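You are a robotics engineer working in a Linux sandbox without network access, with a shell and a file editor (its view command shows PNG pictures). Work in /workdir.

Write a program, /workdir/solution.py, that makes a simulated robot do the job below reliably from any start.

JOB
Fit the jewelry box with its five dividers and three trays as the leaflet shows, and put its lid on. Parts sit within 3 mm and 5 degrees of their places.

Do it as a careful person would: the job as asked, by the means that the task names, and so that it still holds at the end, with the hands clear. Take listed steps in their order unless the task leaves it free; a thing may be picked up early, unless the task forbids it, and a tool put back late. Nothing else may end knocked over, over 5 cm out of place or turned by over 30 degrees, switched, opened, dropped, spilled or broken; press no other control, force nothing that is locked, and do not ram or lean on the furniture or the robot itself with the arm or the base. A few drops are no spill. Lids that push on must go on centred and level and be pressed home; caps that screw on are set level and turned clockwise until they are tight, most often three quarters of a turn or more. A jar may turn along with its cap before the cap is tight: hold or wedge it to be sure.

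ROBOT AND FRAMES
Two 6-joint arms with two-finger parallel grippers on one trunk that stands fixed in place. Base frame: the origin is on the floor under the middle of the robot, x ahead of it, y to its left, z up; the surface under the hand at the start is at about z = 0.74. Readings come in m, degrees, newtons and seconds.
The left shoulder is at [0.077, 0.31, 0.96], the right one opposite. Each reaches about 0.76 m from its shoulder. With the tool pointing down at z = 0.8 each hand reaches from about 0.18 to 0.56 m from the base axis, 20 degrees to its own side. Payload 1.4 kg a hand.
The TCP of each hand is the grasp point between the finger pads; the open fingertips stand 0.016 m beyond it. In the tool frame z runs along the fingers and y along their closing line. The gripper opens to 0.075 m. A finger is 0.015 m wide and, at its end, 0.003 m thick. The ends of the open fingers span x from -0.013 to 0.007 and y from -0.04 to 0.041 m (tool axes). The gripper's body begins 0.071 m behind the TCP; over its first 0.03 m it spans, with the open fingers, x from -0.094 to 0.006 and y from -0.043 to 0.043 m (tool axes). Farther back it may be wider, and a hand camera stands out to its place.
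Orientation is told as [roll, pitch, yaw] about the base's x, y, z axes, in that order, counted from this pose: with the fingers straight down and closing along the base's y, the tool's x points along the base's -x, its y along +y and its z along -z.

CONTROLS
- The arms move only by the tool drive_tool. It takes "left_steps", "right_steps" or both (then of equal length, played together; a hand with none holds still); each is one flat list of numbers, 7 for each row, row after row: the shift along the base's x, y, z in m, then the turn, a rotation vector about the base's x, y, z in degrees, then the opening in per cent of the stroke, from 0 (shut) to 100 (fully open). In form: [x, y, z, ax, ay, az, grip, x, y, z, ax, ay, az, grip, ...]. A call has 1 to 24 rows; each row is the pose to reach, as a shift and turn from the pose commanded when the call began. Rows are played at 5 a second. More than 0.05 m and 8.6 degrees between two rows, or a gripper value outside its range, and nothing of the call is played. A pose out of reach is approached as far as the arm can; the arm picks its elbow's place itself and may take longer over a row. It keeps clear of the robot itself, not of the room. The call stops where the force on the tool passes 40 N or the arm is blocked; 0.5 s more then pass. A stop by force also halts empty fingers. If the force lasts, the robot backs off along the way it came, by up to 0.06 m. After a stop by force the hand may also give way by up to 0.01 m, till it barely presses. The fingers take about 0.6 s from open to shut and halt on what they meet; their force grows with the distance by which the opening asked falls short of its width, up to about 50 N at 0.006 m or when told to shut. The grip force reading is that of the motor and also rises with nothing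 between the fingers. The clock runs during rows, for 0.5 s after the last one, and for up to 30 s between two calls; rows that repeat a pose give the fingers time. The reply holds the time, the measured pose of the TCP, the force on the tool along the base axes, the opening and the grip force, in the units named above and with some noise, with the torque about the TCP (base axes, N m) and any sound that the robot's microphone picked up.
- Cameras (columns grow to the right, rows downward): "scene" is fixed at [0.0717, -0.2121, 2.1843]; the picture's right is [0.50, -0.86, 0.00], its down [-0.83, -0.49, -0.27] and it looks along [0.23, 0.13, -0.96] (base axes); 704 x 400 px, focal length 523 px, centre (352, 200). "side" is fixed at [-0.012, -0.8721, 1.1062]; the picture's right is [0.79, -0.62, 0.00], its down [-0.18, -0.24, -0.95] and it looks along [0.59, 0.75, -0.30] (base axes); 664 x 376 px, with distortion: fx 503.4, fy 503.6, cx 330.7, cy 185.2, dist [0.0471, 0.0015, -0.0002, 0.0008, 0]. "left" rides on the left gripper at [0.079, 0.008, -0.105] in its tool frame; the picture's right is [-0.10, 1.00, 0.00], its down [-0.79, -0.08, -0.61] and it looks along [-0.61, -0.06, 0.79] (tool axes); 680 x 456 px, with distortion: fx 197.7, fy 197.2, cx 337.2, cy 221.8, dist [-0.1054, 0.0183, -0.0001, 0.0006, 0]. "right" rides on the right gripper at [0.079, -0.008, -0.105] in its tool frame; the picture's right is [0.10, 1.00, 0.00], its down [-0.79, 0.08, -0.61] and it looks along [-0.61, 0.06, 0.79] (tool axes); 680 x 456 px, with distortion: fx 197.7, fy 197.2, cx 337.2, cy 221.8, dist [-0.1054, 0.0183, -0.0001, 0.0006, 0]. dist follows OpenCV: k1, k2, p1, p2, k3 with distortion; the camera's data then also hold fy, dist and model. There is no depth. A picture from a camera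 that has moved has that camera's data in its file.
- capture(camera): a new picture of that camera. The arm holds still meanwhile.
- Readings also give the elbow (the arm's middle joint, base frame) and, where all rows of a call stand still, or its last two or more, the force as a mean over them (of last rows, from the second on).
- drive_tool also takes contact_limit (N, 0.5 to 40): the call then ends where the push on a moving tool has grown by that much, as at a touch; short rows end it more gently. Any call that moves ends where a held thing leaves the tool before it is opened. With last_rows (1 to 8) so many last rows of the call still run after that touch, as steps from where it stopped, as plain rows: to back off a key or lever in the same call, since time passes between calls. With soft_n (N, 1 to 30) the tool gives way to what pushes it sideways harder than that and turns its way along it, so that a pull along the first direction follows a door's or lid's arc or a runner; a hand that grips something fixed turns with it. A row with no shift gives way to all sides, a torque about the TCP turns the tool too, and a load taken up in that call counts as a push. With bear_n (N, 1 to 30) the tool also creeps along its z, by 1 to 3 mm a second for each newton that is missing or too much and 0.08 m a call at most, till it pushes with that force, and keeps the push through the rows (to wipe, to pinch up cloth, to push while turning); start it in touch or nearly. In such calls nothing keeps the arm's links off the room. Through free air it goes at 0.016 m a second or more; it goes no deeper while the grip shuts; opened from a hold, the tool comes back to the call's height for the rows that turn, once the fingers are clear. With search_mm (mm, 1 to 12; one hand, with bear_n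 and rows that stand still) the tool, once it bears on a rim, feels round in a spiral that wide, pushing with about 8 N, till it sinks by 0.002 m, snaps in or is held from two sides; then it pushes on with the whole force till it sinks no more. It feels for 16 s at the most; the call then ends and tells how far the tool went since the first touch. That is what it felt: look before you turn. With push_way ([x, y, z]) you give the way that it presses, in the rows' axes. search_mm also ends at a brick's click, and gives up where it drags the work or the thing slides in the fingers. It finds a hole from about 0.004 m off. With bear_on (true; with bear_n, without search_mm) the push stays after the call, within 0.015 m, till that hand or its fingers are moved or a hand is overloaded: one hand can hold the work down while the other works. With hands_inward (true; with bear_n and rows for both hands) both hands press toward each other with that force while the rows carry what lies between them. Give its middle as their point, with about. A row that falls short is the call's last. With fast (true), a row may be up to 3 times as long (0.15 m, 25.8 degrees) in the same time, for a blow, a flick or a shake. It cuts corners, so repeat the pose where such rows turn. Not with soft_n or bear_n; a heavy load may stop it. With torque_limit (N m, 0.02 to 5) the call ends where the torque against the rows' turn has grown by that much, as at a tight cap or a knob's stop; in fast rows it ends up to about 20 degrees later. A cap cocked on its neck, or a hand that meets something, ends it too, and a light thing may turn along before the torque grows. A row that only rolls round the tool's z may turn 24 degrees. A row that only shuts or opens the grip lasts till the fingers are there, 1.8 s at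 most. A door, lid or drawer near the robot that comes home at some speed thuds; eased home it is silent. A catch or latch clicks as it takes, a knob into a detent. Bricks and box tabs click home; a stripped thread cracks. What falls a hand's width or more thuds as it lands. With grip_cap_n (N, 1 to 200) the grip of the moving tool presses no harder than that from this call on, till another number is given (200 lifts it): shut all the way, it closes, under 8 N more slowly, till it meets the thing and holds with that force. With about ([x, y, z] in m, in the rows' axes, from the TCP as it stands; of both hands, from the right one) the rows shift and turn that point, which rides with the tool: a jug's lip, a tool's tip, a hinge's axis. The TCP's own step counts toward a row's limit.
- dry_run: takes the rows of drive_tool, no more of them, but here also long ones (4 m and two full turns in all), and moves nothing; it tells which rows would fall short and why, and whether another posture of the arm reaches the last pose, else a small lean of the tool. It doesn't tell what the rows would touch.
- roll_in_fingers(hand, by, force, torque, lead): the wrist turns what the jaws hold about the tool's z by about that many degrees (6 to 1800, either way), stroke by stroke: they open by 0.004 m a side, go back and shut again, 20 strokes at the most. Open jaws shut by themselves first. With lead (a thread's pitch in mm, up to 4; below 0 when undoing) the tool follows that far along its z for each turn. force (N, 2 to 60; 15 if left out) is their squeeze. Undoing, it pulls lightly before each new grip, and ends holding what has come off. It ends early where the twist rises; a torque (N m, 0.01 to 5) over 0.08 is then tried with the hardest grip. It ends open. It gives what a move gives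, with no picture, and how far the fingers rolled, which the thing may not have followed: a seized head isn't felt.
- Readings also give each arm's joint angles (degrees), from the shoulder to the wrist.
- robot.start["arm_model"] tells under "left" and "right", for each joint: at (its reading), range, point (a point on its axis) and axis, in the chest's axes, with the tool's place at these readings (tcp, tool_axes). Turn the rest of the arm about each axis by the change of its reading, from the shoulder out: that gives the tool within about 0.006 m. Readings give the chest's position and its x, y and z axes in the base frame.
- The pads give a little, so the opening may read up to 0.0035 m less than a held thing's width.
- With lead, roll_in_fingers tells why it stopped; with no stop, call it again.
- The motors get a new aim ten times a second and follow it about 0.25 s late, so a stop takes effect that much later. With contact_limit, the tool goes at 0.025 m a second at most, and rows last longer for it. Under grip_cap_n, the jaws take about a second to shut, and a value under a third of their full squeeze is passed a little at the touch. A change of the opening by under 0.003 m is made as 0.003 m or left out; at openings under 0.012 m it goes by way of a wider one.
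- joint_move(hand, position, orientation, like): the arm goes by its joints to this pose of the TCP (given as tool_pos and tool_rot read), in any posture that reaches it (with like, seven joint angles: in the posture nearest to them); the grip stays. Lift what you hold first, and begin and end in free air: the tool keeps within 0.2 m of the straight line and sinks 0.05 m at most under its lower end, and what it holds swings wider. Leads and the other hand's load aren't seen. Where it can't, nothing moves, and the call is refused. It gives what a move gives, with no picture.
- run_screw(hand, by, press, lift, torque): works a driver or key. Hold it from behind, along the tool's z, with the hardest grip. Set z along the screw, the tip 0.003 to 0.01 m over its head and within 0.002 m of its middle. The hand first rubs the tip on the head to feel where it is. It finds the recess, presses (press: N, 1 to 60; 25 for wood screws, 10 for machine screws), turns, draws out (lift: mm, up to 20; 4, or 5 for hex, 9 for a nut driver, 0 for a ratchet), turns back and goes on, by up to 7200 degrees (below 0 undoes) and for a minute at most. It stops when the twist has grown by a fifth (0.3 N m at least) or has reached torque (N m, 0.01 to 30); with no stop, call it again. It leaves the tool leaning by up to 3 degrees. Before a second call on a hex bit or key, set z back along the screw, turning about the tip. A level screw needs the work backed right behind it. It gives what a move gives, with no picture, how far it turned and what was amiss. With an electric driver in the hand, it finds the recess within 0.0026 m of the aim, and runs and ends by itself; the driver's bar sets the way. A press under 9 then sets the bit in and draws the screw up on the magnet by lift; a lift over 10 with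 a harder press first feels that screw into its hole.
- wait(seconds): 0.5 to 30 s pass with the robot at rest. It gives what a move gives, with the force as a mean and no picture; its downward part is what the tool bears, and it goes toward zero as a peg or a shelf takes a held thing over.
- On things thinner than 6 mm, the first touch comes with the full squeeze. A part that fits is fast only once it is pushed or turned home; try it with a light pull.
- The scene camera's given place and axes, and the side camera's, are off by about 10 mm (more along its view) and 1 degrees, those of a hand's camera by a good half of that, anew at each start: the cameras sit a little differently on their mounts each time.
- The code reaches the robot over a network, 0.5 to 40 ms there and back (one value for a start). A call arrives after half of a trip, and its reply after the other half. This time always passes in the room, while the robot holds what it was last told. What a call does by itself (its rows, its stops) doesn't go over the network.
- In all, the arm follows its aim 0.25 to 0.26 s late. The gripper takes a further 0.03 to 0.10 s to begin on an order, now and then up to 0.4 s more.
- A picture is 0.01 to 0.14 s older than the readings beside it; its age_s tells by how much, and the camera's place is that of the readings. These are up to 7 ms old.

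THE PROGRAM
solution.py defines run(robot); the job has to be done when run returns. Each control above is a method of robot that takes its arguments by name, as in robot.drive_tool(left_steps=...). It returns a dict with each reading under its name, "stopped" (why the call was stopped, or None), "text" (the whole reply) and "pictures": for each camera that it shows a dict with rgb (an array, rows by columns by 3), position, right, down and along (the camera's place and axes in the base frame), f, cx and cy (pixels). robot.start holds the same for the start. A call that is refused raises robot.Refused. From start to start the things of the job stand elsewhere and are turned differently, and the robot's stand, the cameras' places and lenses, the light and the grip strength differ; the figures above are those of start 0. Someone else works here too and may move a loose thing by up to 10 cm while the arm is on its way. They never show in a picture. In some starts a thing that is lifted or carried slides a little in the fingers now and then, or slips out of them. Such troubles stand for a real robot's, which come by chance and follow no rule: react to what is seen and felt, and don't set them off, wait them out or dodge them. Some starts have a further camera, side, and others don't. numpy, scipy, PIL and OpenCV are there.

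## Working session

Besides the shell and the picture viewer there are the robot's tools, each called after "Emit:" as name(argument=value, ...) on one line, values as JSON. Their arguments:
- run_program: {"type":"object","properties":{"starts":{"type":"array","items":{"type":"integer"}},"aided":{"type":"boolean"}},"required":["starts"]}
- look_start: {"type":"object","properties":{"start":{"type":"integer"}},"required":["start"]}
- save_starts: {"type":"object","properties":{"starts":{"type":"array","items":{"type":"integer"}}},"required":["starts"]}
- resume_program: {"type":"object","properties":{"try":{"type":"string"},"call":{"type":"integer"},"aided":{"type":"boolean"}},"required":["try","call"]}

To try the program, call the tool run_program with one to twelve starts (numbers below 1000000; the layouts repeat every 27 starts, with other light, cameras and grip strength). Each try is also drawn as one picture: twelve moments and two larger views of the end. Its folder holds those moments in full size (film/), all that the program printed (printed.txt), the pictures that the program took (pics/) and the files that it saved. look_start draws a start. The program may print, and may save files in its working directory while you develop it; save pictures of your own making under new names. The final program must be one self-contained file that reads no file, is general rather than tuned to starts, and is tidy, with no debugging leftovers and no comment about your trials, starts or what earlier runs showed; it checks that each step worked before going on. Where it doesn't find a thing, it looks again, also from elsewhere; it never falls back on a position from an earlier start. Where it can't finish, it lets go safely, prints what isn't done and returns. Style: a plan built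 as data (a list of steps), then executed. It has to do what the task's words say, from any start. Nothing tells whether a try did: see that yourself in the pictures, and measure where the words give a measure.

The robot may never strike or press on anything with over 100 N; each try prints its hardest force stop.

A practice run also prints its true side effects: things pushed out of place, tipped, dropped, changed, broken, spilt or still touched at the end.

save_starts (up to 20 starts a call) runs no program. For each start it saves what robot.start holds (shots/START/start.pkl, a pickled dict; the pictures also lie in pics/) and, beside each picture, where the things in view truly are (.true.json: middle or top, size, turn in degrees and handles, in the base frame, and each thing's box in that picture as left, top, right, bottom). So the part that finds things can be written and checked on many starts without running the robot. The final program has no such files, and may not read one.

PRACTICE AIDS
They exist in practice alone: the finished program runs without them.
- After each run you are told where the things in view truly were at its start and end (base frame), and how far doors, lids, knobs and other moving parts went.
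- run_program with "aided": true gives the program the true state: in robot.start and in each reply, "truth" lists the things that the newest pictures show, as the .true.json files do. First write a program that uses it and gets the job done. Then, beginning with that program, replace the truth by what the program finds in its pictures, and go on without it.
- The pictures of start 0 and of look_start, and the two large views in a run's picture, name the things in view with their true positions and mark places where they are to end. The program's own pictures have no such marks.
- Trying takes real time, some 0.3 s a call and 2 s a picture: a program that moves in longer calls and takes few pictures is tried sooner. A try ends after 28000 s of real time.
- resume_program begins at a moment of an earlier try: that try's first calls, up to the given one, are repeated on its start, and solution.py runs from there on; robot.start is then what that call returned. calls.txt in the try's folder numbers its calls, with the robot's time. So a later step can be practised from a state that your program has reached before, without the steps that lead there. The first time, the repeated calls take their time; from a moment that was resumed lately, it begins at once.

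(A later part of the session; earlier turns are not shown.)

```bash
cd /workdir && cat src/h_work.py
```

```text
# ---------------------------------------------------------------- the work

NUDGES = ((0, 0), (0, 0), (0, 0), (0, 0.8), (0, -0.8), (1, 0), (-1, 0), (0, 0))     # where to try at the rim (mm)

# Where hands may pass a divider that is held by its edges, or else upside down: y toward the taker, z, its roll.
MEETINGS = {True: ((0.1, 0.15, 0.2), 0.92, (-20, 0, 20)), False: ((-0.08, 0, 0.08), 1.0, (-105, -90, 90, 105))}


class Worker(Cell):

    def find_all(self):
        for arm in self.arms:
            self.calibrate(arm)
        self.survey()
        self.inspect_box()

    def inspect_box(self):
        """A close look at the box, which also tells how far the scene camera is off."""
        if not self.box.located:
            raise Trouble("the box was not found")
        for arm in self.arms:
            if self.overlook(arm, self.box.T):
                self.regard(arm, self.box)

    # -- taking and letting go

    def regard(self, arm, thing):
        """Look at a thing till it keeps still; it has to be near where it is believed to be."""
        for _ in range(4):
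            before = (inv(arm.camera.T) @ thing.T)[:3, 3]
            agreement = self.look(arm, thing, *self.neighbours(thing, thing.T))[thing]
            if agreement == 0 or agreement is None and not self.holder(thing):
                break
            if np.linalg.norm((inv(arm.camera.T) @ thing.T)[:3, 3] - before) < 15 * MM:
                return
        raise Trouble(f"the {thing.kind.name} is not where it was")

    def approach(self, thing, grasp):
        arm, T = grasp.arm, grasp.taking(thing.T)
        arm.opening = grasp.opening(30)
        back = 0.09 if self.holder(thing) else (arm.lowest(T) - self.clear_height()) / T[2, 2]
        self.travel(arm, T @ shift(z=-back))
        self.regard(arm, thing)

    def reach_round(self, thing, grasp):
        """Lower the open fingers round a thing; False if they end up off their place."""
        arm = grasp.arm
        arm.glide(grasp.taking(thing.T) @ shift(z=-0.032), 0.012)
        self.regard(arm, thing)
        T = grasp.taking(thing.T) @ shift(z=2 * MM * grasp.by_edges)
        arm.lower(T, T[:3, 2], 4 * MM, limit=4)
        self.regard(arm, thing)
        return np.linalg.norm(between(grasp.taking(thing.T), arm.tool.T)[:3]) < 5 * MM

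    def grip(self, thing, choose):
        """Close a hand on a thing, by the grasp that `choose` gives for its latest pose."""
        grasp = None
        for _ in range(4):
            last, grasp = grasp, choose()
            if grasp is None:
                raise Trouble(f"no grasp reaches the {thing.kind.name}")
            if last and last.arm is grasp.arm and last.tool[:3, 1] @ grasp.tool[:3, 1] > 0.9:
                break
            self.approach(thing, grasp)
        arm = grasp.arm
        arm.opening = grasp.opening(18)
        if not any(self.reach_round(thing, grasp) for _ in range(2)):
            raise Trouble(f"the fingers did not get round the {thing.kind.name}")
        arm.set_opening(0)
        roll = roll_of(thing.T)
        if grasp.by_edges and abs(abs(roll) - 90) > 15 and arm.width < 8 * MM:  # the pads have stood it on an edge
            swing = rolled(180 * round(roll / 180) - roll)
            thing.local, grasp = thing.local @ swing, replace(grasp, tool=inv(swing) @ grasp.tool, width=6 * MM)
        if not -3.6 * MM < arm.width - grasp.width < 4 * MM:
            arm.set_opening(grasp.opening(18))
            raise Trouble(f"the fingers missed the {thing.kind.name}")
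        return grasp

    def take(self, thing, choose):
        """Grip a thing, which then rides with the hand; gives the arm."""
        slack = 3 if is_askew(thing.T) else 1
        grasp = self.grip(thing, choose)
        arm, tips, wanted = grasp.arm, grasp.arm.tool.T @ FINGERTIPS, grasp.tool @ FINGERTIPS
        off = as_step(inv(tips) @ thing.T @ wanted) * [1, 0, 1, 0, 1, 0]    # the pads set the rest straight
        self.belief.put(thing, tips @ as_pose(off) @ inv(wanted), arm.tool, np.zeros(6))
        self.belief.loosen(thing, spread(1, 1, slack, 8 if grasp.by_edges else 1.5, slack, 1.5), tips)
        arm.held, arm.grasp = thing, grasp
        thing.place, thing.lost_at, thing.troubles = None, None, 0
        return arm

    def pick(self, thing, choose):
        arm = self.take(thing, choose)
        back = UP if self.box.overlaps(thing, thing.T) else -arm.tool.T[:3, 2]
        arm.draw(0.018 * (UP + back) / (1 + back[2]), 0.005)
        self.rise(arm, back)

    def meeting(self, giver):
        """Where a hand best holds a divider up, and the grasp by which the other takes it from its top; or None."""
        thing, taker, options = giver.held, self.other(giver), []
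        sides, z, rolls = MEETINGS[giver.grasp.by_edges]
        places = itertools.product((0.34, 0.4, 0.46), sides, range(0, 360, 15), rolls)
        for (x, y, yaw, roll), whim in zip(places, self.whims()):
            T = flat(x, y * SIDE[taker.hand], z, yaw) @ turn("x", roll)
            P = T @ inv(thing.local)
            cost = self.strain(giver, [P, P @ shift(z=-0.07)]) + whim
            for grasp in self.grasps(thing, T)[:8] if cost < np.inf else ():
                balls = giver.balls(P)[:-2], taker.balls(grasp.taking(T))[:-2]
                low = max(self.clear_height() - 0.02 - (ball[:, 2] - ball[:, 3]).min() for ball in balls)
                cramped = max(0.046 - ball_gap(*balls), low, 0) / (2 * MM)
                if cramped < 4 + self.failures / 2:
                    options.append((cost + grasp.cost + abs(grasp.roll) / 2 + cramped, (P, grasp)))
        return cheapest(options)

    def hand_over(self, giver):
        """Pass a tipped divider to the other hand, which takes it the right way up; False if they cannot meet."""
        thing, taker, meeting = giver.held, self.other(giver), self.meeting(giver)
        if meeting is None:
            return False
        P, grasp = meeting
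        self.park(taker)
        self.travel(giver, P)
        giver.stray(2)
        self.belief.loosen(thing, SLIDE, giver.tool.T @ FINGERTIPS)
        try:
            self.take(thing, lambda: grasp)
        except Trouble:
            taker.glide(grasp.taking(thing.T) @ shift(z=-0.09))
            self.park(taker)
            raise
        giver.held = None
        giver.set_opening(giver.grasp.opening(22))
        giver.draw(-0.07 * giver.tool.T[:3, 2], 0.007)
        self.park(giver)
        self.travel(taker, flat(0.34, 0.25 * SIDE[taker.hand], 0.9, 0) @ DOWN)
        return True

    def sees_hold(self, arm):
        """Look how the held part sits in the fingers; False if it is nowhere near where it should be."""
        thing = arm.held
        self.belief.loosen(thing, SLIDE, arm.tool.T @ FINGERTIPS)
        return self.look(arm, thing)[thing] != 0

    def let_go(self, arm, parent):
        thing = arm.held
        self.belief.put(thing, thing.T, parent, spread(0.8, 0.8, 1.2, 1.5, 0.8, 0.7))
        arm.held, arm.opening = None, arm.grasp.opening(9)
        arm.play([shift(z=np.clip(arm.push(-UP) - 1.5, 0, 6) * 0.6 * MM) @ arm.aim] * 3)
        arm.draw(0.025 * UP, 0.007)
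        self.rise(arm)

    # -- the box

    def awkwardness(self, B):
        """How hard it is to reach all places in the box when it stands at B."""
        left, right = self.arms
        total = 0
        for arm, name, x, y in ((left, "long", 0, 20.5), (left, "short", 45, 0),
                                (right, "red", -60, 0), (right, "lid", 0, 0)):
            kind = KINDS[name]
            goal = B @ flat(x * MM, y * MM, (BOX_RIM - kind.ledges[0]) * MM, 90 * (name == "short"))
            total += min(((pitch - kind.pitch) / 15) ** 2
                         + self.putting(arm, goal @ half @ grip_pose(*kind.grips[0][:4], pitch), hover_height(kind))
                         for pitch in (5, 15, 25, 35) for half in HALF_TURNS)
        return min(total, 1000)

    def crowding(self, start, end):
        """How much the box would crowd other things on its way and at its end: the cost and the worst of them."""
        way, costs = between(start, end), []
        for thing in self.loose():
            if thing is not self.box and distance(thing.T, end) < 0.42:
                points = footprint(thing.shape, thing.T)
                apart = [gaps(self.box.shape, moved(start, way * t), points).min() for t in np.linspace(0, 1, 6)]
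                wanted = 8 * MM if thing.kind.name in BOARDS else 20 * MM
                short = max(0, min(apart[0], 8 * MM) - min(apart)) + max(0, wanted - apart[-1]) / 2
                costs.append(((short / (5 * MM)) ** 2, thing))
        return sum(cost for cost, _ in costs), cheapest((-cost, thing) for cost, thing in costs)

    def best_site(self):
        """Where the box is best worked on, and what has to make room for it first."""
        now = self.box.T
        sites = [now] + [flat(x, y, now[2, 3], yaw) for x in np.arange(0.32, 0.47, 0.02)
                         for y in np.arange(-0.03, 0.13, 0.025) for yaw in (-102, -90, -78)]
        options = []
        for B in sites:
            cost = self.awkwardness(B) + (B is not now) * (1 + 8 * distance(B, now))
            if cost < min((option[0] for option in options), default=np.inf):
                crowding, worst = self.crowding(now, B)
                options.append((cost + crowding, (B, None)))
                if worst and worst.kind.name in (*TRAYS, "lid"):
                    worst.located = False
                    options.append((cost + 6 + self.crowding(now, B)[0], (B, worst)))
                    worst.located = True
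        return cheapest(options)

    def bring_box(self):
        """Slide the box to where both arms can work in it."""
        box = self.box
        for _ in range(4):
            site, obstacle = self.best_site()
            if obstacle:
                self.set_aside(obstacle, keep_clear=[moved(box.T, between(box.T, site) * t) for t in (0.5, 1)])
            elif is_near(site, box.T):
                break
            else:
                self.slide_box(site)
        self.box_site = box.T

    def slide_box(self, site):
        box = self.box

        def effort(grasp):
            return grasp.cost + self.strain(grasp.arm, [grasp.taking(site), shift(z=0.04) @ grasp.taking(site)])

        def suits(grasp):
            return abs(grasp.roll) < 5 and effort(grasp) < np.inf and self.can_take(box, box.T, grasp)
        grasp = self.grip(box, lambda: next(filter(suits, sorted(self.grasps(box, box.T), key=effort)), None))
        arm, start, hold = grasp.arm, box.T, inv(box.T) @ grasp.arm.tool.T
        aims = [arm.as_read(B @ hold) for B in line(start, site, 0.008)]
        if self.clearance(arm, aims) < ARMS_APART:
            self.park(self.other(arm))
        try:
            arm.play(aims)
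        finally:
            box.local = moved(start, between(start, arm.tool.T @ inv(hold)) * [1, 1, 0, 0, 0, 1])
            self.belief.loosen(box, spread(6, 6, 0.3, 0.1, 0.1, 5))
            arm.glide(arm.tool.T)
            arm.set_opening(grasp.opening(20))
        self.rise(arm)
        self.regard(arm, box)

    # -- moving a thing out of the way or into reach

    def resting_places(self, thing, keep_clear):
        """Free level poses for a thing on the table or on a board, nearest first."""
        found = []
        obstacles = [(other.shape, other.T, 0.012 if other is self.rack else 0.035) for other in self.loose()
                     if other is not thing and other.kind.name != "board"]
        obstacles += [(self.box.shape, B, 0.035) for B in keep_clear]
        for x, y, yaw in itertools.product(np.arange(0.3, 0.56, 0.04), np.arange(-0.48, 0.49, 0.04), range(0, 180, 45)):
            T = flat(x, y, TABLE, yaw)
            points = footprint(thing.shape, T, 0.025)
            if points[:, 0].min() < 0.2 or abs(points[:, 1]).max() > 0.54:
                continue
            if any(gaps(shape, S, points).min() < least for shape, S, least in obstacles):
                continue
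            for board in self.loose("board"):
                if board.gaps(points).min() < 0.012:
                    T = shift(z=board.shape.hi[0, 2]) @ T if board.gaps(points).max() < -0.01 else None
            if T is not None:
                found.append(T)
        return sorted(found, key=lambda T: distance(T, thing.T))

    def rest_for(self, arm, keep_clear, goal):
        """Where an arm can put down what it holds, as it was taken, so that it can be taken well afterwards."""
        thing, (_, aside, down) = arm.held, arm.grasp.tool[:3, 2]
        lie = np.eye(4) if arm.grasp.upright else rolled(np.arctan2(-aside, -down) / DEG)
        lie = shift(z=-apply(lie, thing.shape.corners)[:, 2].min()) @ lie
        for place, half in itertools.product(self.resting_places(thing, keep_clear), HALF_TURNS):
            T = place @ half @ lie
            P = arm.setting(T)
            if self.putting(arm, P, 0.08) < 1 and self.room(shift(z=0.01) @ P, arm.grasp.opening(30), thing) > 0:
                arm.held = None
                direct = goal is not None and arm.grasp.upright
                after = self.transfer(thing, T, goal) if direct else next(iter(self.grasps(thing, T)), None)
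                arm.held = thing
                if after and after.cost < 4 + self.failures:
                    return T
        raise Trouble(f"there is no room to put the {thing.kind.name} down")

    def set_aside(self, thing, keep_clear=(), goal=None):
        if not self.holder(thing):
            self.subject = thing
            self.pick(thing, lambda: self.any_grasp(thing))
        arm = self.holder(thing)
        T = self.rest_for(arm, keep_clear, goal)
        self.travel(arm, shift(z=self.clear_height() - TABLE) @ arm.setting(T))
        arm.glide(shift(z=0.02 if self.sees_hold(arm) else 0.05) @ arm.setting(T))
        arm.lower(shift(z=-0.012) @ arm.setting(T), step=2 * MM)
        self.let_go(arm, None)
        self.belief.put(thing, pose((*thing.T[:2, 3], T[2, 3]), T[:3, :3]), None, spread(4, 4, 3, 3, 3, 3))
        self.regard(arm, thing)

    # -- putting a part into the box

    def post(self, watcher, thing, T, poses, elsewhere=False):
        """Set a free hand where it best sees the box and a part at T, while the other hand passes through poses."""
        view, arm, box = watcher.view, self.other(watcher), self.box
        outline = apply(box.T, np.r_[box.shape.corners, footprint(box.shape, shift(z=BOX_RIM * MM), 0.07)[:-1]])
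        points = np.r_[outline, apply(T, thing.shape.points[::len(thing.shape.points) // 20])]
        busy = np.concatenate([arm.balls(P) for P in poses]
                              + [arm_balls(arm.hand, P) for P in arm.sweep(poses[0], self.clear_height())[::2]])
        holder, whims = gripper_shape(arm.width), self.whims()

        def worth(P):
            C = P @ watcher.camera.local
            rays, local = points - C[:3, 3], apply(inv(C), points)
            shown = view.shows(view.pixels(local)) & (unit(local)[:, 2] > 0.5)
            clear = shown & (holder.cast(poses[-1], C[:3, 3], rays)[0] > 1)
            broadside = np.linalg.norm(np.cross(unit(rays), T[:3, 0]), axis=1)
            sharpness = (clear * broadside / np.linalg.norm(rays, axis=1)).sum()
            return shown[:len(outline)].mean() ** 2 * sharpness * (1 - 0.15 * next(whims))

        def is_open(P):
            if elsewhere and np.linalg.norm(between(watcher.tool.T, P)[:3]) < 0.1:
                return False
            balls = watcher.balls(P)
            return (watcher.margin(P) > 4 and balls[:, 0].max() < 0.58 and ball_gap(balls, busy) > ARMS_APART + 0.008
                    and box.gaps(P[:3, 3]) > 0.02
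                    and self.clearance(watcher, watcher.sweep(P, self.clear_height())) > ARMS_APART)

        options, floor = [(1.25 * worth(watcher.tool.T), watcher.tool.T)], self.clear_height()
        for bearing, away, skew, pitch in itertools.product(
                range(60, 161, 20), np.arange(0.18, 0.4, 0.04), range(-50, 51, 25), (0, 25)):
            eye = flat(*box.T[:2, 3], TABLE + 0.2, SIDE[watcher.hand] * bearing) @ shift(x=away)
            P = eye @ turn("z", 180 + skew) @ turn("y", -pitch) @ DOWN @ pose(-watcher.camera.local[:3, 3])
            P = shift(z=max(0, floor - watcher.lowest(P))) @ P
            options.append((worth(P), P))
        best = next((P for _, P in sorted(options, key=lambda option: -option[0]) if is_open(P)), None)
        if best is not None and best is not options[0][1]:
            watcher.opening = 0.012
            self.travel(watcher, best)

    def watch(self, thing):
        """Look at the box and at a part on its way into it with both hands; the plainest sights count first."""
        self.shoot(*self.arms)
        seen = {self.box: [], thing: []}
        sizes = {(arm, sight): self.edges(arm.view, sight).plainness.sum() for arm in self.arms for sight in seen}
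        for arm, sight in sorted(sizes, key=lambda pair: (pair[0].held is not pair[1], -sizes[pair])):
            if sight is self.box and thing.kind.name == "lid" and thing.gaps(arm.tool.T[:3, 3]) < 0:
                continue    # the lid hides the box from that hand
            minor = sight is thing and any(seen[sight]) and sizes[arm, sight] < 0.5 * sizes[self.other(arm), sight]
            seen[sight].append(self.match(arm, sight, confirm=minor))
        if not any(seen[self.box]):
            raise Trouble("the box does not show where it should")
        if 0 in seen[thing] and not any(seen[thing]):
            raise Trouble(f"the {thing.kind.name} does not show where it should")

    def over(self, arm, place, height, aside=0):
        """The tool pose that holds a part some mm over a place in the box and some mm aside along the box."""
        return self.box.T @ shift(aside * MM, 0, height * MM) @ place @ inv(arm.held.local)

    def misfit(self, thing, place):
        """How far a part is from a place: along its x and y, and with the highest corner of its foot (mm)."""
        S = inv(self.box.T @ place) @ thing.T
        return np.r_[abs(S[:2, 3]), apply(S, thing.shape.corners[::2])[:, 2].max()] / MM

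    def after_touch(self, arm, place):
        """Look at a held part that may have touched the box; gives its misfit."""
        self.belief.loosen(arm.held, SLIDE / 3, arm.tool.T @ FINGERTIPS)
        self.belief.loosen(self.box, spread(0.7, 0.7, 0, 0, 0, 0.3))
        self.watch(arm.held)
        return self.misfit(arm.held, place)

    def enter(self, arm, place, aside):
        """Bring the held part past the box's rim."""
        thing, rim = arm.held, arm.held.kind.ledges[0]
        for attempt, nudge in enumerate(NUDGES):
            nudged = place @ shift(*np.multiply(nudge, MM))
            arm.glide(self.over(arm, nudged, rim + 17, aside), 0.003)
            for height in (9, 4):
                arm.lower(self.over(arm, nudged, rim + height, aside))
                self.watch(thing)
            if thing.kind.name == "lid" and attempt % 2:
                self.tuck(arm, place)
            arm.lower(self.over(arm, nudged, rim - 5.5, aside), limit=2.5, patience=4)
            if self.after_touch(arm, place)[2] < max(rim - 2.5, thing.kind.leeway[2]):
                return
            arm.draw(25 * MM * UP, 0.008)
        raise Trouble(f"the {thing.kind.name} does not pass the rim")

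    def tuck(self, arm, place):
        """Dip a corner of the lid into the box, slide it into the box's corner and lay the lid level there."""
        corner = shift(*arm.held.shape.hi[0, :2])
        tip = corner @ turn("y", 2.5) @ turn("x", -3.5) @ inv(corner)
        inside, against, level = (self.over(arm, place @ shift(off * MM, off * MM) @ lean, 0)
                                  for off, lean in ((-4, tip), (8, tip), (6, np.eye(4))))
        arm.glide(shift(z=0.012) @ inside, 0.002)
        arm.lower(inside, limit=1.5)
        arm.carry(inside, against, 0.002)
        arm.carry(against, shift(z=-1.5 * MM) @ level, 0.001)
        self.belief.loosen(self.box, spread(4, 4, 0, 0, 0, 2))

    def sink(self, arm, place, aside):
        """Bring the held part from the rim down onto its place."""
        kind = arm.held.kind
        for attempt in range(8):
            for ledge in kind.ledges[1:]:
                arm.lower(self.over(arm, place, ledge + 6, aside), step=4 * MM, limit=5)
                arm.lower(self.over(arm, place, ledge - 3, aside), limit=3.5, patience=3)
            arm.lower(self.over(arm, place, 8), step=4 * MM, limit=5)
            arm.lower(self.over(arm, place, -4), limit=4)
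            along, _, height = self.after_touch(arm, place)
            down = height < kind.leeway[2] - 0.8 * (kind.name != "lid")
            if down and (along < kind.leeway[0] - 0.8 or attempt > 2):
                return
            if down or attempt % 2:
                arm.draw(7 * MM * UP, 0.004)
            if not down:
                arm.wiggle(2 * MM)
        raise Trouble(f"the {kind.name} does not go down")

    def seat(self, arm, place, drift):
        """Lower the held part into its place; `drift` tells how far off it keeps along the box at each ledge."""
        thing, watcher = arm.held, self.other(arm)
        hover, bottom, rim = (self.over(arm, place, height) for height in (
            hover_height(thing.kind) / MM, 0, thing.kind.ledges[0]))
        for elsewhere in (False, True):
            self.post(watcher, thing, rim @ thing.local, [hover, bottom, rim], elsewhere)
            agreement = self.look(watcher, self.box)[self.box]
            if agreement is None:
                self.travel(arm, hover)     # that hand may bar the way to every post
            elif agreement > 0.75:
                break
        self.travel(arm, self.over(arm, place, hover_height(thing.kind) / MM))
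        self.belief.loosen(thing, SLIDE, arm.tool.T @ FINGERTIPS)
        self.watch(thing)
        self.enter(arm, place, drift[0])
        self.sink(arm, place, drift[1])
        self.let_go(arm, self.box)
        if thing.kind.name == "lid":    # from one side, a lid that rides on the rim can look seated
            self.post(arm, thing, thing.T, [watcher.tool.T])
            self.belief.loosen(thing, spread(3, 3, 2, 1.5, 1.5, 1))
        self.watch(thing)

    def is_home(self, thing, place):
        turned = abs(yaw_of(inv(self.box.T @ place) @ thing.T))
        return turned < 4.5 and (self.misfit(thing, place) < thing.kind.leeway).all()

    def precedence(self, part):
        """Of like parts, one in a hand goes first, then one astray in the box, then the one that is easiest to take."""
        if not part.located or self.holder(part):
            return -99 if part.located else 99
        if self.box.overlaps(part, part.T):
            return -1
        blocked = self.free_grasp(part, part.T) is None
        return np.linalg.norm(part.T[:2, 3]) + is_askew(part.T) + 2 * blocked + 0.6 * part.troubles

    def put_in(self, name, x, y, yaw, drift=(0, 0)):
        """Put a part of a kind at its place in the box (mm and degrees in the box's frame)."""
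        place = flat(x * MM, y * MM, (BOX_RIM - KINDS[name].ledges[0]) * MM, yaw)
        thing = self.subject = min((part for part in self.of_kind(name) if part.place is None), key=self.precedence)
        if not thing.located:
            raise Trouble(f"no {name} was found")
        for _ in range(7):
            arm = self.holder(thing)
            if arm is None:
                self.pick(thing, lambda: self.transfer(thing, thing.T, self.box.T @ place) or self.any_grasp(thing))
            elif thing.troubles > 1 or not self.sees_hold(arm):
                self.set_aside(thing, goal=self.box.T @ place)
            elif arm.grasp.upright and self.way_round(arm, place) is not None:
                break
            elif arm.grasp.upright or not self.hand_over(arm):
                self.set_aside(thing, goal=self.box.T @ place)
        else:
            raise Trouble(f"no hold brings the {name} to its place")
        place = self.way_round(arm, place)
        self.seat(arm, place, drift)
        if not self.is_home(thing, place):
            raise Trouble(f"the {name} does not sit in its place")
        thing.place = place

    # -- after trouble

    def recover(self):
        """Get the hands clear, find everything anew and bring the box back if it has been moved."""
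        for arm in self.arms:
            if arm.has_dropped():
                self.lose(arm.held)
                arm.held = None
            if arm.held is None and arm.opening == 0:
                arm.set_opening(min(arm.width + 0.012, STROKE))
            self.rise(arm)
        if self.subject:
            self.subject.troubles += 1
            if not self.holder(self.subject) and (self.subject.troubles > 1 or is_askew(self.subject.T)):
                self.lose(self.subject)
        self.survey()
        if self.box_site is not None and self.awkwardness(self.box.T) > self.awkwardness(self.box_site) + 4:
            self.bring_box()

    def put_down(self, arm):
        """Put a held part on a free place, or failing that on whatever lies below."""
        try:
            self.set_aside(arm.held)
        except Trouble:
            if arm.held:
                arm.lower(shift(z=TABLE - 0.01 - arm.lowest(arm.tool.T)) @ arm.tool.T, step=4 * MM)
                self.let_go(arm, None)

    def finish(self):
        for arm in self.arms:
            if arm.held:
                self.put_down(arm)
            self.park(arm)


# ---------------------------------------------------------------- the plan

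PLAN = [
    ("find the things", Worker.find_all, ()),
    ("slide the box within reach of both arms", Worker.bring_box, ()),
    ("fit the far long divider", Worker.put_in, ("long", 0, 20.5, 0)),
    ("fit the near long divider", Worker.put_in, ("long", 0, -20.5, 0)),
    ("fit the right short divider", Worker.put_in, ("short", 45, 0, 90)),
    ("fit the middle short divider", Worker.put_in, ("short", 0, 0, 90)),
    ("fit the left short divider", Worker.put_in, ("short", -45, 0, 90)),
    ("put the red tray on the left", Worker.put_in, ("red", -59.5, 0, 0, (3, 0))),
    ("put the green tray in the middle", Worker.put_in, ("green", -0.3, 0, 0, (3, 2))),
    ("put the blue tray on the right", Worker.put_in, ("blue", 59.4, 0, 0, (-1.5, 0.3))),
    ("put the lid on", Worker.put_in, ("lid", 0, 0, 0)),
]
ATTEMPTS = 12


def carry_out(worker, title, action, arguments):
    """Try a step till it works; after each failure the robot takes stock first."""
    worker.subject = None
    for failures in range(ATTEMPTS):
        worker.failures = failures
        try:
            if failures:
                worker.recover()
            action(worker, *arguments)
            return True
        except (Trouble, ValueError, worker.robot.Refused) as trouble:
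            print(f"{title}: {trouble}")
    return False


def run(robot):
    worker, left = Worker(robot), list(PLAN)
    while left and carry_out(worker, *left[0]):
        left.pop(0)
    carry_out(worker, "clear the hands", Worker.finish, ())
    print("not done: " + "; ".join(step[0] for step in left) if left else "done")
```

```bash
cd /workdir && cat src/g_cell.py
```

```text
# ---------------------------------------------------------------- seeing and planning

FINGERTIPS = shift(z=10 * MM)
SLIDE = spread(2, 0.2, 2, 0.2, 2, 0.2)     # how a thing may slide between the pads, about the fingertips


def park_pose(hand):
    return flat(0.24, 0.5 * SIDE[hand], 0.97, 20 * SIDE[hand]) @ turn("y", -10) @ DOWN


def hover_height(kind):
    return (kind.ledges[0] + 25) * MM


class Cell:
    """The robot and what it knows of the table."""

    def __init__(self, robot):
        self.robot, self.belief = robot, Belief()
        self.arms = [Arm(robot, hand, self.belief) for hand in SIDE]
        self.things = [Thing(KINDS[name]) for name, count in COUNTS.items() for _ in range(count)]
        self.box, self.box_site = self.things[0], None
        self.rack, = self.of_kind("rack")
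        self.failures, self.subject = 0, None   # of the present step, and the part that it is about
        self.scene = Frame(camera_pose(robot.start["pictures"]["scene"]))
        self.belief.reset(self.scene, spread(10, 10, 20, 1.2, 1.2, 1.2))

    def whims(self):
        """Extra costs that make each new attempt at a step choose other grasps and viewpoints."""
        random = np.random.default_rng(self.failures)
        while True:
            yield max(self.failures - 1, 0) * random.random()

    def other(self, arm):
        return self.arms[arm is self.arms[0]]

    def free_arms(self):
        return [arm for arm in self.arms if arm.held is None]

    def holder(self, thing):
        return next((arm for arm in self.arms if arm.held is thing), None)

    def of_kind(self, *names):
        return [thing for thing in self.things if thing.kind.name in names]

    def loose(self, *names):
        return [thing for thing in self.of_kind(*names or KINDS) if thing.located and thing.parent is None]

    def bodies(self, but=None):
        return [(thing.shape, thing.T) for thing in self.things if thing.located and thing is not but]

    # -- close looks

    def picture(self, camera):
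        return self.robot.capture(camera=camera)["pictures"][camera]

    def calibrate(self, arm):
        picture = self.robot.start["pictures"][arm.hand]
        told = inv(arm.reading(self.robot.start)) @ camera_pose(picture)
        for attempt in range(4):
            arm.camera.local, agreement = camera_mount(picture, told, arm.width)
            arm.view = self.hand_view(arm, picture)
            arm.white = arm.view.white = table_colour(arm.view)
            if agreement > 0.6:
                return
            self.travel(arm, flat(0.28, 0.25 * SIDE[arm.hand], 0.88, -20 * attempt * SIDE[arm.hand]) @ DOWN)
            picture = self.picture(arm.hand)
        raise Trouble(f"the {arm.hand} camera does not show its fingers")

    def hand_view(self, arm, picture):
        view, other = View(picture, arm.camera), self.other(arm)
        view.cover(gripper_shape(arm.width, with_camera=False), inv(arm.camera.local))
        view.intruders, view.white = [(gripper_shape(other.width), other.tool)], arm.white
        return view

    def shoot(self, *arms):
        """Take pictures with hands' cameras, after reading where the arms have crept to."""
        reply = self.robot.wait(seconds=0.5)
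        for arm, picture in [(arm, self.picture(arm.hand)) for arm in arms]:
            arm.follow(reply)
            if arm.has_dropped():
                raise Trouble(f"the {arm.held.kind.name} has slipped out of the fingers")
            arm.view = self.hand_view(arm, picture)

    def edges(self, view, thing, M=None):
        """The edges of a thing that a view should show, at the believed pose or at M in its camera's frame."""
        bodies = self.bodies() + [(shape, frame.T) for shape, frame in view.intruders]
        return visible_edges(view, view.camera.T if M is None else thing.T @ inv(M), thing.shape, thing.T, bodies)

    def search(self, view, thing, rounds=4):
        """The best fit of a thing in a view within the doubt of its pose; None if too little would show."""
        expected, doubt = inv(view.camera.T) @ thing.T, self.belief.doubt(thing, view.camera)
        fits = []
        for around in (False, True, False, True)[:rounds]:
            M = fits[-1].M if around else expected
            edges = self.edges(view, thing, M)
            if len(edges.points) < 24:
                break
            fits.append(fit_edges(view, edges, expected, doubt, M if around else None))
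            if fits[-1].agreement > 0.75 and (around or np.linalg.norm(fits[-1].M[:3, 3] - M[:3, 3]) < 4 * MM):
                break
        return max(fits[1::2] or fits, key=Fit.merit, default=None)

    def unsettle(self, thing):
        """Allow for a thing having slid in the fingers, dropped into the box or been pushed along the table."""
        if self.holder(thing):
            self.belief.loosen(thing, 4 * SLIDE, thing.parent.T @ FINGERTIPS)
        else:
            self.belief.loosen(thing, spread(3, 3, 3, 2, 2, 2) if thing.parent else spread(8, 8, *thing.kind.slack, 6))

    def match(self, arm, thing, confirm=False):
        """Learn a thing's pose from a hand's view. Gives the agreement: 0 if it is not there, None if too little shows.

        A poor fit widens the search. A view that is only to confirm a plainer one has to deny it flatly for that.
        """
        fit = self.search(arm.view, thing)
        if fit is None:
            return None
        if fit.agreement < 0.8 or fit.surprise > 20:
            if confirm and (fit.agreement > 0.45 or fit.extent < 80):
                return None
            before, holder = self.belief.P.copy(), self.holder(thing)
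            if confirm and holder is self.other(arm):   # that hand may have taken one groove of the box for the next
                self.belief.loosen(holder.error, spread(25, 4, 4, 1, 1, 1), pose(thing.T[:3, 3], self.box.T[:3, :3]))
            else:
                self.unsettle(thing)
                arm.stray(2.5 * (holder is not arm))
            wider = self.search(arm.view, thing)
            if wider and wider.agreement > 0.65 and wider.merit() > fit.merit() + 0.12:
                fit = wider
            else:
                self.belief.P = before
        if fit.agreement < 0.58 or fit.surprise > 40:
            return 0
        self.belief.learn(thing, arm.camera, fit.M, fit.information * min(fit.agreement / 0.85, 1) ** 4)
        if thing.parent is None and thing.kind.name not in BOARDS:
            self.settle(thing)
        return fit.agreement

    def settle(self, thing):
        """Take in that a loose thing does not reach into the table or into a board."""
        points = apply(thing.T, thing.shape.points)
        floor = np.full(len(points), TABLE)
        for board in self.loose(*BOARDS):
            floor[board.gaps(points) < -0.012] = TABLE + board.shape.hi[0, 2]
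        sunk, up = (floor - points[:, 2]).max(), np.r_[thing.T[2, :3], 0, 0, 0]
        if sunk > 1.5 * MM:
            self.belief.learn(thing, Frame(), shift(z=sunk - MM) @ thing.T, np.outer(up, up) / (1.5 * MM) ** 2)

    def look(self, arm, *things):
        """Take a picture with a hand's camera and fit the things in it, in their order."""
        self.shoot(arm)
        return {thing: self.match(arm, thing) for thing in things}

    def neighbours(self, thing, T):
        """The other loose things that a close look at the pose T shows as well."""
        return [other for other in self.loose() if other is not thing and other.kind.name != "board"
                and distance(other.T, T) < 0.16]

    # -- finding things

    def sight(self, view, thing, T):
        """Take in the match of a thing's pattern at the pose T."""
        kind = thing.kind
        height = T[2, 3] - TABLE - kind.stand * MM
        yaw = yaw_of(T) if not thing.located else yaw_of(thing.T) + (yaw_of(T) - yaw_of(thing.T) + 90) % 180 - 90
        seen = flat(*T[:2, 3], TABLE + kind.stand * MM, yaw % 180 - 180 if kind.name in ("box", "rack") else yaw)
        if not (thing.located and is_near(thing.T, seen)):
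            self.belief.put(thing, seen, None, spread(100, 100, *kind.slack, 30))
        else:
            self.belief.loosen(thing, spread(3, 3, 0, 0, 0, 2))
        thing.located = True
        ends = np.array([[-0.06, 0, height], [0.06, 0, height]])
        target = view.pixels(apply(inv(view.camera.T) @ seen, ends))
        M = expected = inv(view.camera.T) @ thing.T
        sigma = (6 if kind.name in ("box", *BOARDS) else 2.5) * MM * view.focal[0] / M[2, 3]
        for _ in range(3):
            pixels, motion = view.motion(M, ends)
            M, information = adjust(M, expected, self.belief.doubt(thing, view.camera), motion.reshape(4, 6),
                                    (target - pixels).ravel(), np.full(4, sigma ** -2))
        self.belief.learn(thing, view.camera, M, information)

    def is_racked(self, thing, T):
        x, y = (inv(self.rack.T) @ T)[:2, 3] / MM
        return any(abs(x) < 20 and abs(y - slot) < 12 for slot in RACK_SLOTS.get(thing.kind.name, ()))

    def promise(self, thing, T):
        """What speaks for a match at T besides its looks: the thing was last there or near, or belongs there."""
        near = 0.15 * (distance(T, thing.T) < 0.015) + 0.1 * (distance(T, thing.T) < 0.15)
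        return near + 0.3 * self.is_racked(thing, T) - 0.2 * (abs(T[1, 3]) > 0.58)

    def explains(self, other, thing, T):
        """Whether a match of one thing's pattern at T is just a part of another thing."""
        names = thing.kind.name, other.kind.name
        alongside = set(names) <= set(DIVIDERS) and abs(other.T[:3, 0] @ T[:3, 0]) > 0.97
        boxed = other is self.box and thing.kind.name not in BOARDS
        within = gaps(other.shape, other.level(), T[:3, 3]) < 8 * MM
        return within and (alongside or boxed or names == ("board", "rack"))

    def scan(self, view, things):
        """Find loose things by their patterns; gives those that were not found."""
        missing = list(things)
        for name, group in itertools.groupby(things, lambda thing: thing.kind.name):
            found = spot(view, PATTERNS[name])
            for thing in group:
                known = [other for other in self.things if other.located and other not in missing]
                rated = [(score + self.promise(thing, T), T) for score, T in found
                         if not any(self.explains(other, thing, T) for other in known)]
                score, T = max(rated, key=lambda match: match[0], default=(0, None))
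                if score > ENOUGH.get(name, 0.55):
                    self.sight(view, thing, T)
                    missing.remove(thing)
        return missing

    def lose(self, thing):
        """Forget how a part lies; it is sought as a fallen one."""
        self.belief.put(thing, thing.T, None, spread(50, 50, 50, 30, 30, 30))
        thing.located, thing.fallen = False, True
        thing.lost_at = thing.level() if thing.lost_at is None else thing.lost_at

    def survey(self):
        """Find all loose things from above, and with the hands' cameras those that do not show there."""
        for arm in self.arms:
            self.park(arm)
        view = View(self.picture("scene"), self.scene)
        view.white = table_colour(view)
        lid_fell = any(lid.fallen for lid in self.of_kind("lid"))
        sought = [thing for thing in self.things if thing.parent is None and not thing.fallen
                  and not is_askew(thing.T) and not (thing is self.box and lid_fell)]
        stood = {thing: thing.T for thing in self.loose(*DIVIDERS) if thing in sought}
        missing = self.scan(view, sought)
        for (x, y), arm in itertools.product(((0.36, 0.3), (0.36, 0.05), (0.3, 0.48)), self.free_arms()):
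            if any(thing.kind.name not in BOARDS for thing in missing):
                self.travel(arm, flat(x, y * SIDE[arm.hand], 0.98, 0) @ turn("y", -10) @ DOWN)
                self.look(arm, *(thing for thing in self.loose("box", "rack", "lid") if thing not in missing))
                missing = self.scan(arm.view, missing)
                self.park(arm)
        for thing in missing:
            thing.located = thing.located and thing.kind.name in ("box", *BOARDS)
        for thing, T in stood.items():  # a divider that has left its place may have tipped over
            if thing in missing or distance(thing.T, T) > 0.012 and not self.is_racked(thing, thing.T):
                self.lose(thing)
        for thing in self.things:
            if thing.fallen:
                self.seek(thing, view)

    def seek(self, thing, overview):
        """Examine the likeliest matches of a fallen thing, from above and in a close view, till it is found."""
        arm, tried = self.peer(thing, thing.lost_at), []
        found = [(0.4, thing.lost_at, thing.lost_at[:3, 3] + UP)]
        for view in [overview, arm.view] if arm else [overview]:
            for other in self.of_kind(*DIVIDERS):
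                if other.located:
                    view.cover(other.shape, inv(view.camera.T) @ other.T)
            found += [(score - min(2.5 * distance(T, thing.lost_at), 0.6), T, view.camera.T[:3, 3])
                      for score, T in spot(view, PATTERNS[thing.kind.name])]
        for score, T, eye in sorted(found, key=lambda match: -match[0]):
            if thing.fallen and score > 0 and len(tried) < 4 and not any(is_near(T, other) for other in tried):
                tried.append(T)
                self.examine(thing, T, eye)

    def peer(self, thing, T):
        """Take a close picture of the place T where a thing is sought; gives the arm that did, or None."""
        for arm in sorted(self.free_arms(), key=lambda arm: -SIDE[arm.hand] * T[1, 3]):
            if self.overlook(arm, T):
                self.look(arm, *dict.fromkeys([self.box] + self.neighbours(thing, T)))
                return arm
        return None

    def lies(self, thing, T, eye):
        """Poses in which a thing may rest on the table or on other things, and show from an eye as its match at T."""
        sight = (T[:3, 3] - eye) / (T[2, 3] - eye[2])
        by_box = self.box.overlaps(thing, T, 0.01)
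        pitches = range(-36, 37, 12) if by_box else (-12, 0, 12)
        rolls = range(0, 360, 30) if thing.kind.name in DIVIDERS else pitches
        for roll, pitch, height in itertools.product(rolls, pitches, (0.007, 0.035, 0.06)[:1 + 2 * by_box]):
            S = T @ turn("y", pitch) @ turn("x", roll) @ pose(-thing.shape.bounds.mean(0))
            heights = apply(S, thing.shape.points)[:, 2]
            if height + np.ptp(heights) / 2 < 0.09:
                yield pose(sight * (TABLE + height - heights.min())) @ S

    def is_vacant(self, thing, S):
        """Whether a thing at the pose S would lie mostly outside the table and all other things."""
        cores = apply(S, (thing.shape.lo + thing.shape.hi) / 2)
        sunk = [shape.depth(apply(inv(B), cores)).max(1) > 0 for shape, B in self.bodies(but=thing)]
        return np.any(sunk + [cores[:, 2] < TABLE - 3 * MM], axis=0).mean() < 0.45

    def weigh(self, thing, S, views):
        """Fit a thing near the pose S to some views in turn: their evidence, the least agreement and the pose."""
        self.belief.put(thing, S, None, spread(4, 4, 4, 8, 3, 3))
        fits = {}
        for view in (*views, views[0]):
            fit = self.search(view, thing)
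            if fit:
                fits[view] = fit
                self.belief.learn(thing, view.camera, fit.M, fit.information)
            self.belief.loosen(thing, spread(2, 2, 2, 1, 1, 1))
        return sum(map(Fit.evidence, fits.values())), min((fit.agreement for fit in fits.values()), default=0), thing.T

    def likeliest(self, thing, lies, views):
        """Where some views agree that a thing lies, near one of several poses; None if they do not."""
        verdicts = []
        for first, view in enumerate(views):
            fits = []
            for S in lies:
                self.belief.put(thing, S, None, np.zeros(6))
                self.belief.loosen(thing, spread(6, 6, 9, 0, 0, 0), pose(S[:3, 3]))
                self.belief.loosen(thing, spread(8, 0, 0, 10 if thing.kind.name in DIVIDERS else 4.5, 4.5, 4))
                fits.append(self.search(view, thing, rounds=1))
            fits = [fit for fit in fits if fit and self.is_vacant(thing, view.camera.T @ fit.M)]
            for fit in sorted(fits, key=Fit.evidence)[-6:]:
                verdicts.append(self.weigh(thing, view.camera.T @ fit.M, views[first:] + views[:first]))
        sound = [(-evidence, S) for evidence, agreement, S in verdicts
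                 if evidence > 15 * len(views) and agreement > 0.65 and self.is_vacant(thing, S)]
        return cheapest(sound)

    def examine(self, thing, T, eye):
        """Look at a match at T from both sides, to find out whether it is a fallen thing and how that lies."""
        views, last = [], None
        for side in (-1, 1):
            arm = self.peer(thing, T @ shift(y=0.065 * side))
            if arm:
                last, arm.view.camera = arm, Frame(arm.camera.T)
                views.append(arm.view)
        thing.located = True
        S = self.likeliest(thing, list(self.lies(thing, T, eye)), views)
        if S is not None:
            self.belief.put(thing, S, None, spread(3, 3, 3, 2, 2, 2))
            thing.fallen = self.look(last, thing)[thing] == 0
        if thing.fallen:
            thing.located, thing.local = False, thing.lost_at

    # -- ways through the air

    def clear_height(self):
        """How high hands and what they hold travel."""
        tops = [thing.top() for thing in self.things if (thing.located or thing.fallen) and not self.holder(thing)]
        return max(tops + [TABLE + BOX_RIM * MM]) + 0.023

    def clearance(self, arm, aims):
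        other = self.other(arm)
        balls = other.balls(other.tool.T)
        return min(ball_gap(arm_balls(arm.hand, P), balls) for P in aims)

    def travel(self, arm, T):
        """Go to T over everything; the other arm makes way."""
        if arm.margin(T) < -15:
            raise Trouble(f"the {arm.hand} arm does not reach so far")
        self.rise(arm)
        aims = arm.sweep(T, self.clear_height())
        if self.clearance(arm, aims) < ARMS_APART - 0.005:
            self.park(self.other(arm))
        arm.play(aims)

    def overlook(self, arm, T):
        """Point a hand at a place from well above it, from another side after each failure; False if it is too far."""
        out = arm.outward(T)
        bearing = np.arctan2(out[1], out[0]) / DEG + (0, 0, 35, -35)[self.failures % 4]
        for pitch in range(0, 56, 5):
            P = flat(*T[:2, 3], TABLE + 0.03, bearing) @ turn("y", -pitch) @ DOWN
            P = P @ shift(z=0.15 / P[2, 2])
            if arm.margin(P) > 3:
                self.travel(arm, P)
                return True
        return False

    def rise(self, arm, way=UP):
        """Raise the hand and what it holds to the clear height, drawing it in where the reach asks for that."""
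        up = self.clear_height() - arm.lowest(arm.tool.T)
        if up > 8 * MM:
            lift = way / way[2] * up
            options = [lift - arm.outward(arm.tool.T) * back for back in np.arange(0, 0.12, 0.005)]
            lift = next((option for option in options if arm.margin(pose(option) @ arm.tool.T) > 2), lift)
            arm.draw(lift - UP * arm.lag()[2], 0.02)

    def park(self, arm):
        if np.linalg.norm(arm.tool.T[:3, 3] - park_pose(arm.hand)[:3, 3]) > 0.05:
            self.rise(arm)
            arm.play(arm.sweep(park_pose(arm.hand), self.clear_height()))

    # -- grasps

    def room(self, T, width, but):
        """The least distance of a gripper at T from the table and from all things but one."""
        points = apply(T, gripper_points(round(width, 3)))
        rooms = [-shape.depth(apply(inv(S), points)).max() for shape, S in self.bodies(but) if distance(S, T) < 0.35]
        return min(rooms + [points[:, 2].min() - TABLE])

    def strain(self, arm, poses):
        """The cost of working at poses near the end of an arm's reach."""
        margin = arm.margin(*poses)
        return np.inf if margin < 2 else max(0, 9 - margin) ** 2 / 12

    def grasps(self, thing, T):
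        """The grasps that reach a thing at the pose T, cheapest first."""
        found = []
        choices = itertools.product(self.free_arms(), holds(thing.kind, np.eye(4) if self.holder(thing) else T))
        for (arm, (tool, width, cost)), whim in zip(choices, self.whims()):
            cost += 2 * whim
            for roll in ROLLS.get(thing.kind.name, (0, -4, 4, -8, 8)):
                grasp = Grasp(arm, tool, width, roll, cost + (roll / 6) ** 2)
                P = grasp.taking(T)
                grasp.cost += self.strain(arm, [P, P @ shift(z=-0.06)])
                found.append(grasp)
                if grasp.cost <= cost and not (is_askew(T) and thing.parent is None):
                    break
        return sorted((grasp for grasp in found if grasp.cost < np.inf), key=lambda grasp: grasp.cost)

    def can_take(self, thing, T, grasp, least=1.5 * MM):
        poses = (grasp.taking(T) @ shift(z=-back) for back in (3 * MM * grasp.by_edges, 0.03))
        return all(self.room(P, grasp.opening(16), thing) > least for P in poses)

    def free_grasp(self, thing, T, least=1.5 * MM):
        """The best grasp that has room at a thing's pose T, or None."""
        return next((grasp for grasp in self.grasps(thing, T) if self.can_take(thing, T, grasp, least)), None)

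    def any_grasp(self, thing):
        """The best grasp that has room; with each failure of a step, less room will do if there is no more."""
        rooms = (1.5 * MM, 0, -1.5 * MM, -3 * MM)[:self.failures + 1]
        return next(filter(None, (self.free_grasp(thing, thing.T, least) for least in rooms)), None)

    def putting(self, arm, P, rise):
        """The cost of coming down by `rise` to the tool pose P, with some reach to spare."""
        return self.strain(arm, [P, pose(rise * UP + 0.012 * arm.outward(P)) @ P])

    def room_inside(self, thing, grasp, P):
        """The room that a hand has at the pose P in the box, both while it holds a thing and as it lets go."""
        return min(self.room(P, grasp.opening(extra), thing) for extra in (0, 8))

    def transfer(self, thing, T, goal):
        """The best grasp by which a thing at T can be put into the box at a goal, or None."""
        best = None
        for grasp in self.grasps(thing, T):
            for P in (goal @ half @ grasp.tool for half in HALF_TURNS):
                cost = grasp.cost + self.putting(grasp.arm, P, hover_height(thing.kind))
                if (cost < (best.cost if best else np.inf) and self.can_take(thing, T, grasp)
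                        and self.room_inside(thing, grasp, P) > 0):
                    best = replace(grasp, cost=cost)
        return best

    def way_round(self, arm, place):
        """A place in the box, turned so that the arm can put what it holds there; None if it cannot."""
        thing, options = arm.held, []
        least = -3 * MM if thing.kind.name in DIVIDERS else 0   # between dividers the fingers' hull is too wide
        if abs(apply(thing.local, 0.02 * UP)[0] / MM + 6) > OFF_MIDDLE.get(thing.kind.name, np.inf):
            return None
        for turned in (place @ half for half in HALF_TURNS):
            P = self.box.T @ turned @ inv(thing.local)
            margin = arm.margin(P, shift(z=hover_height(thing.kind)) @ P)
            if margin > 1.5 and self.room_inside(thing, arm.grasp, P) > least:
                options.append((-margin, turned))
        return cheapest(options)
```

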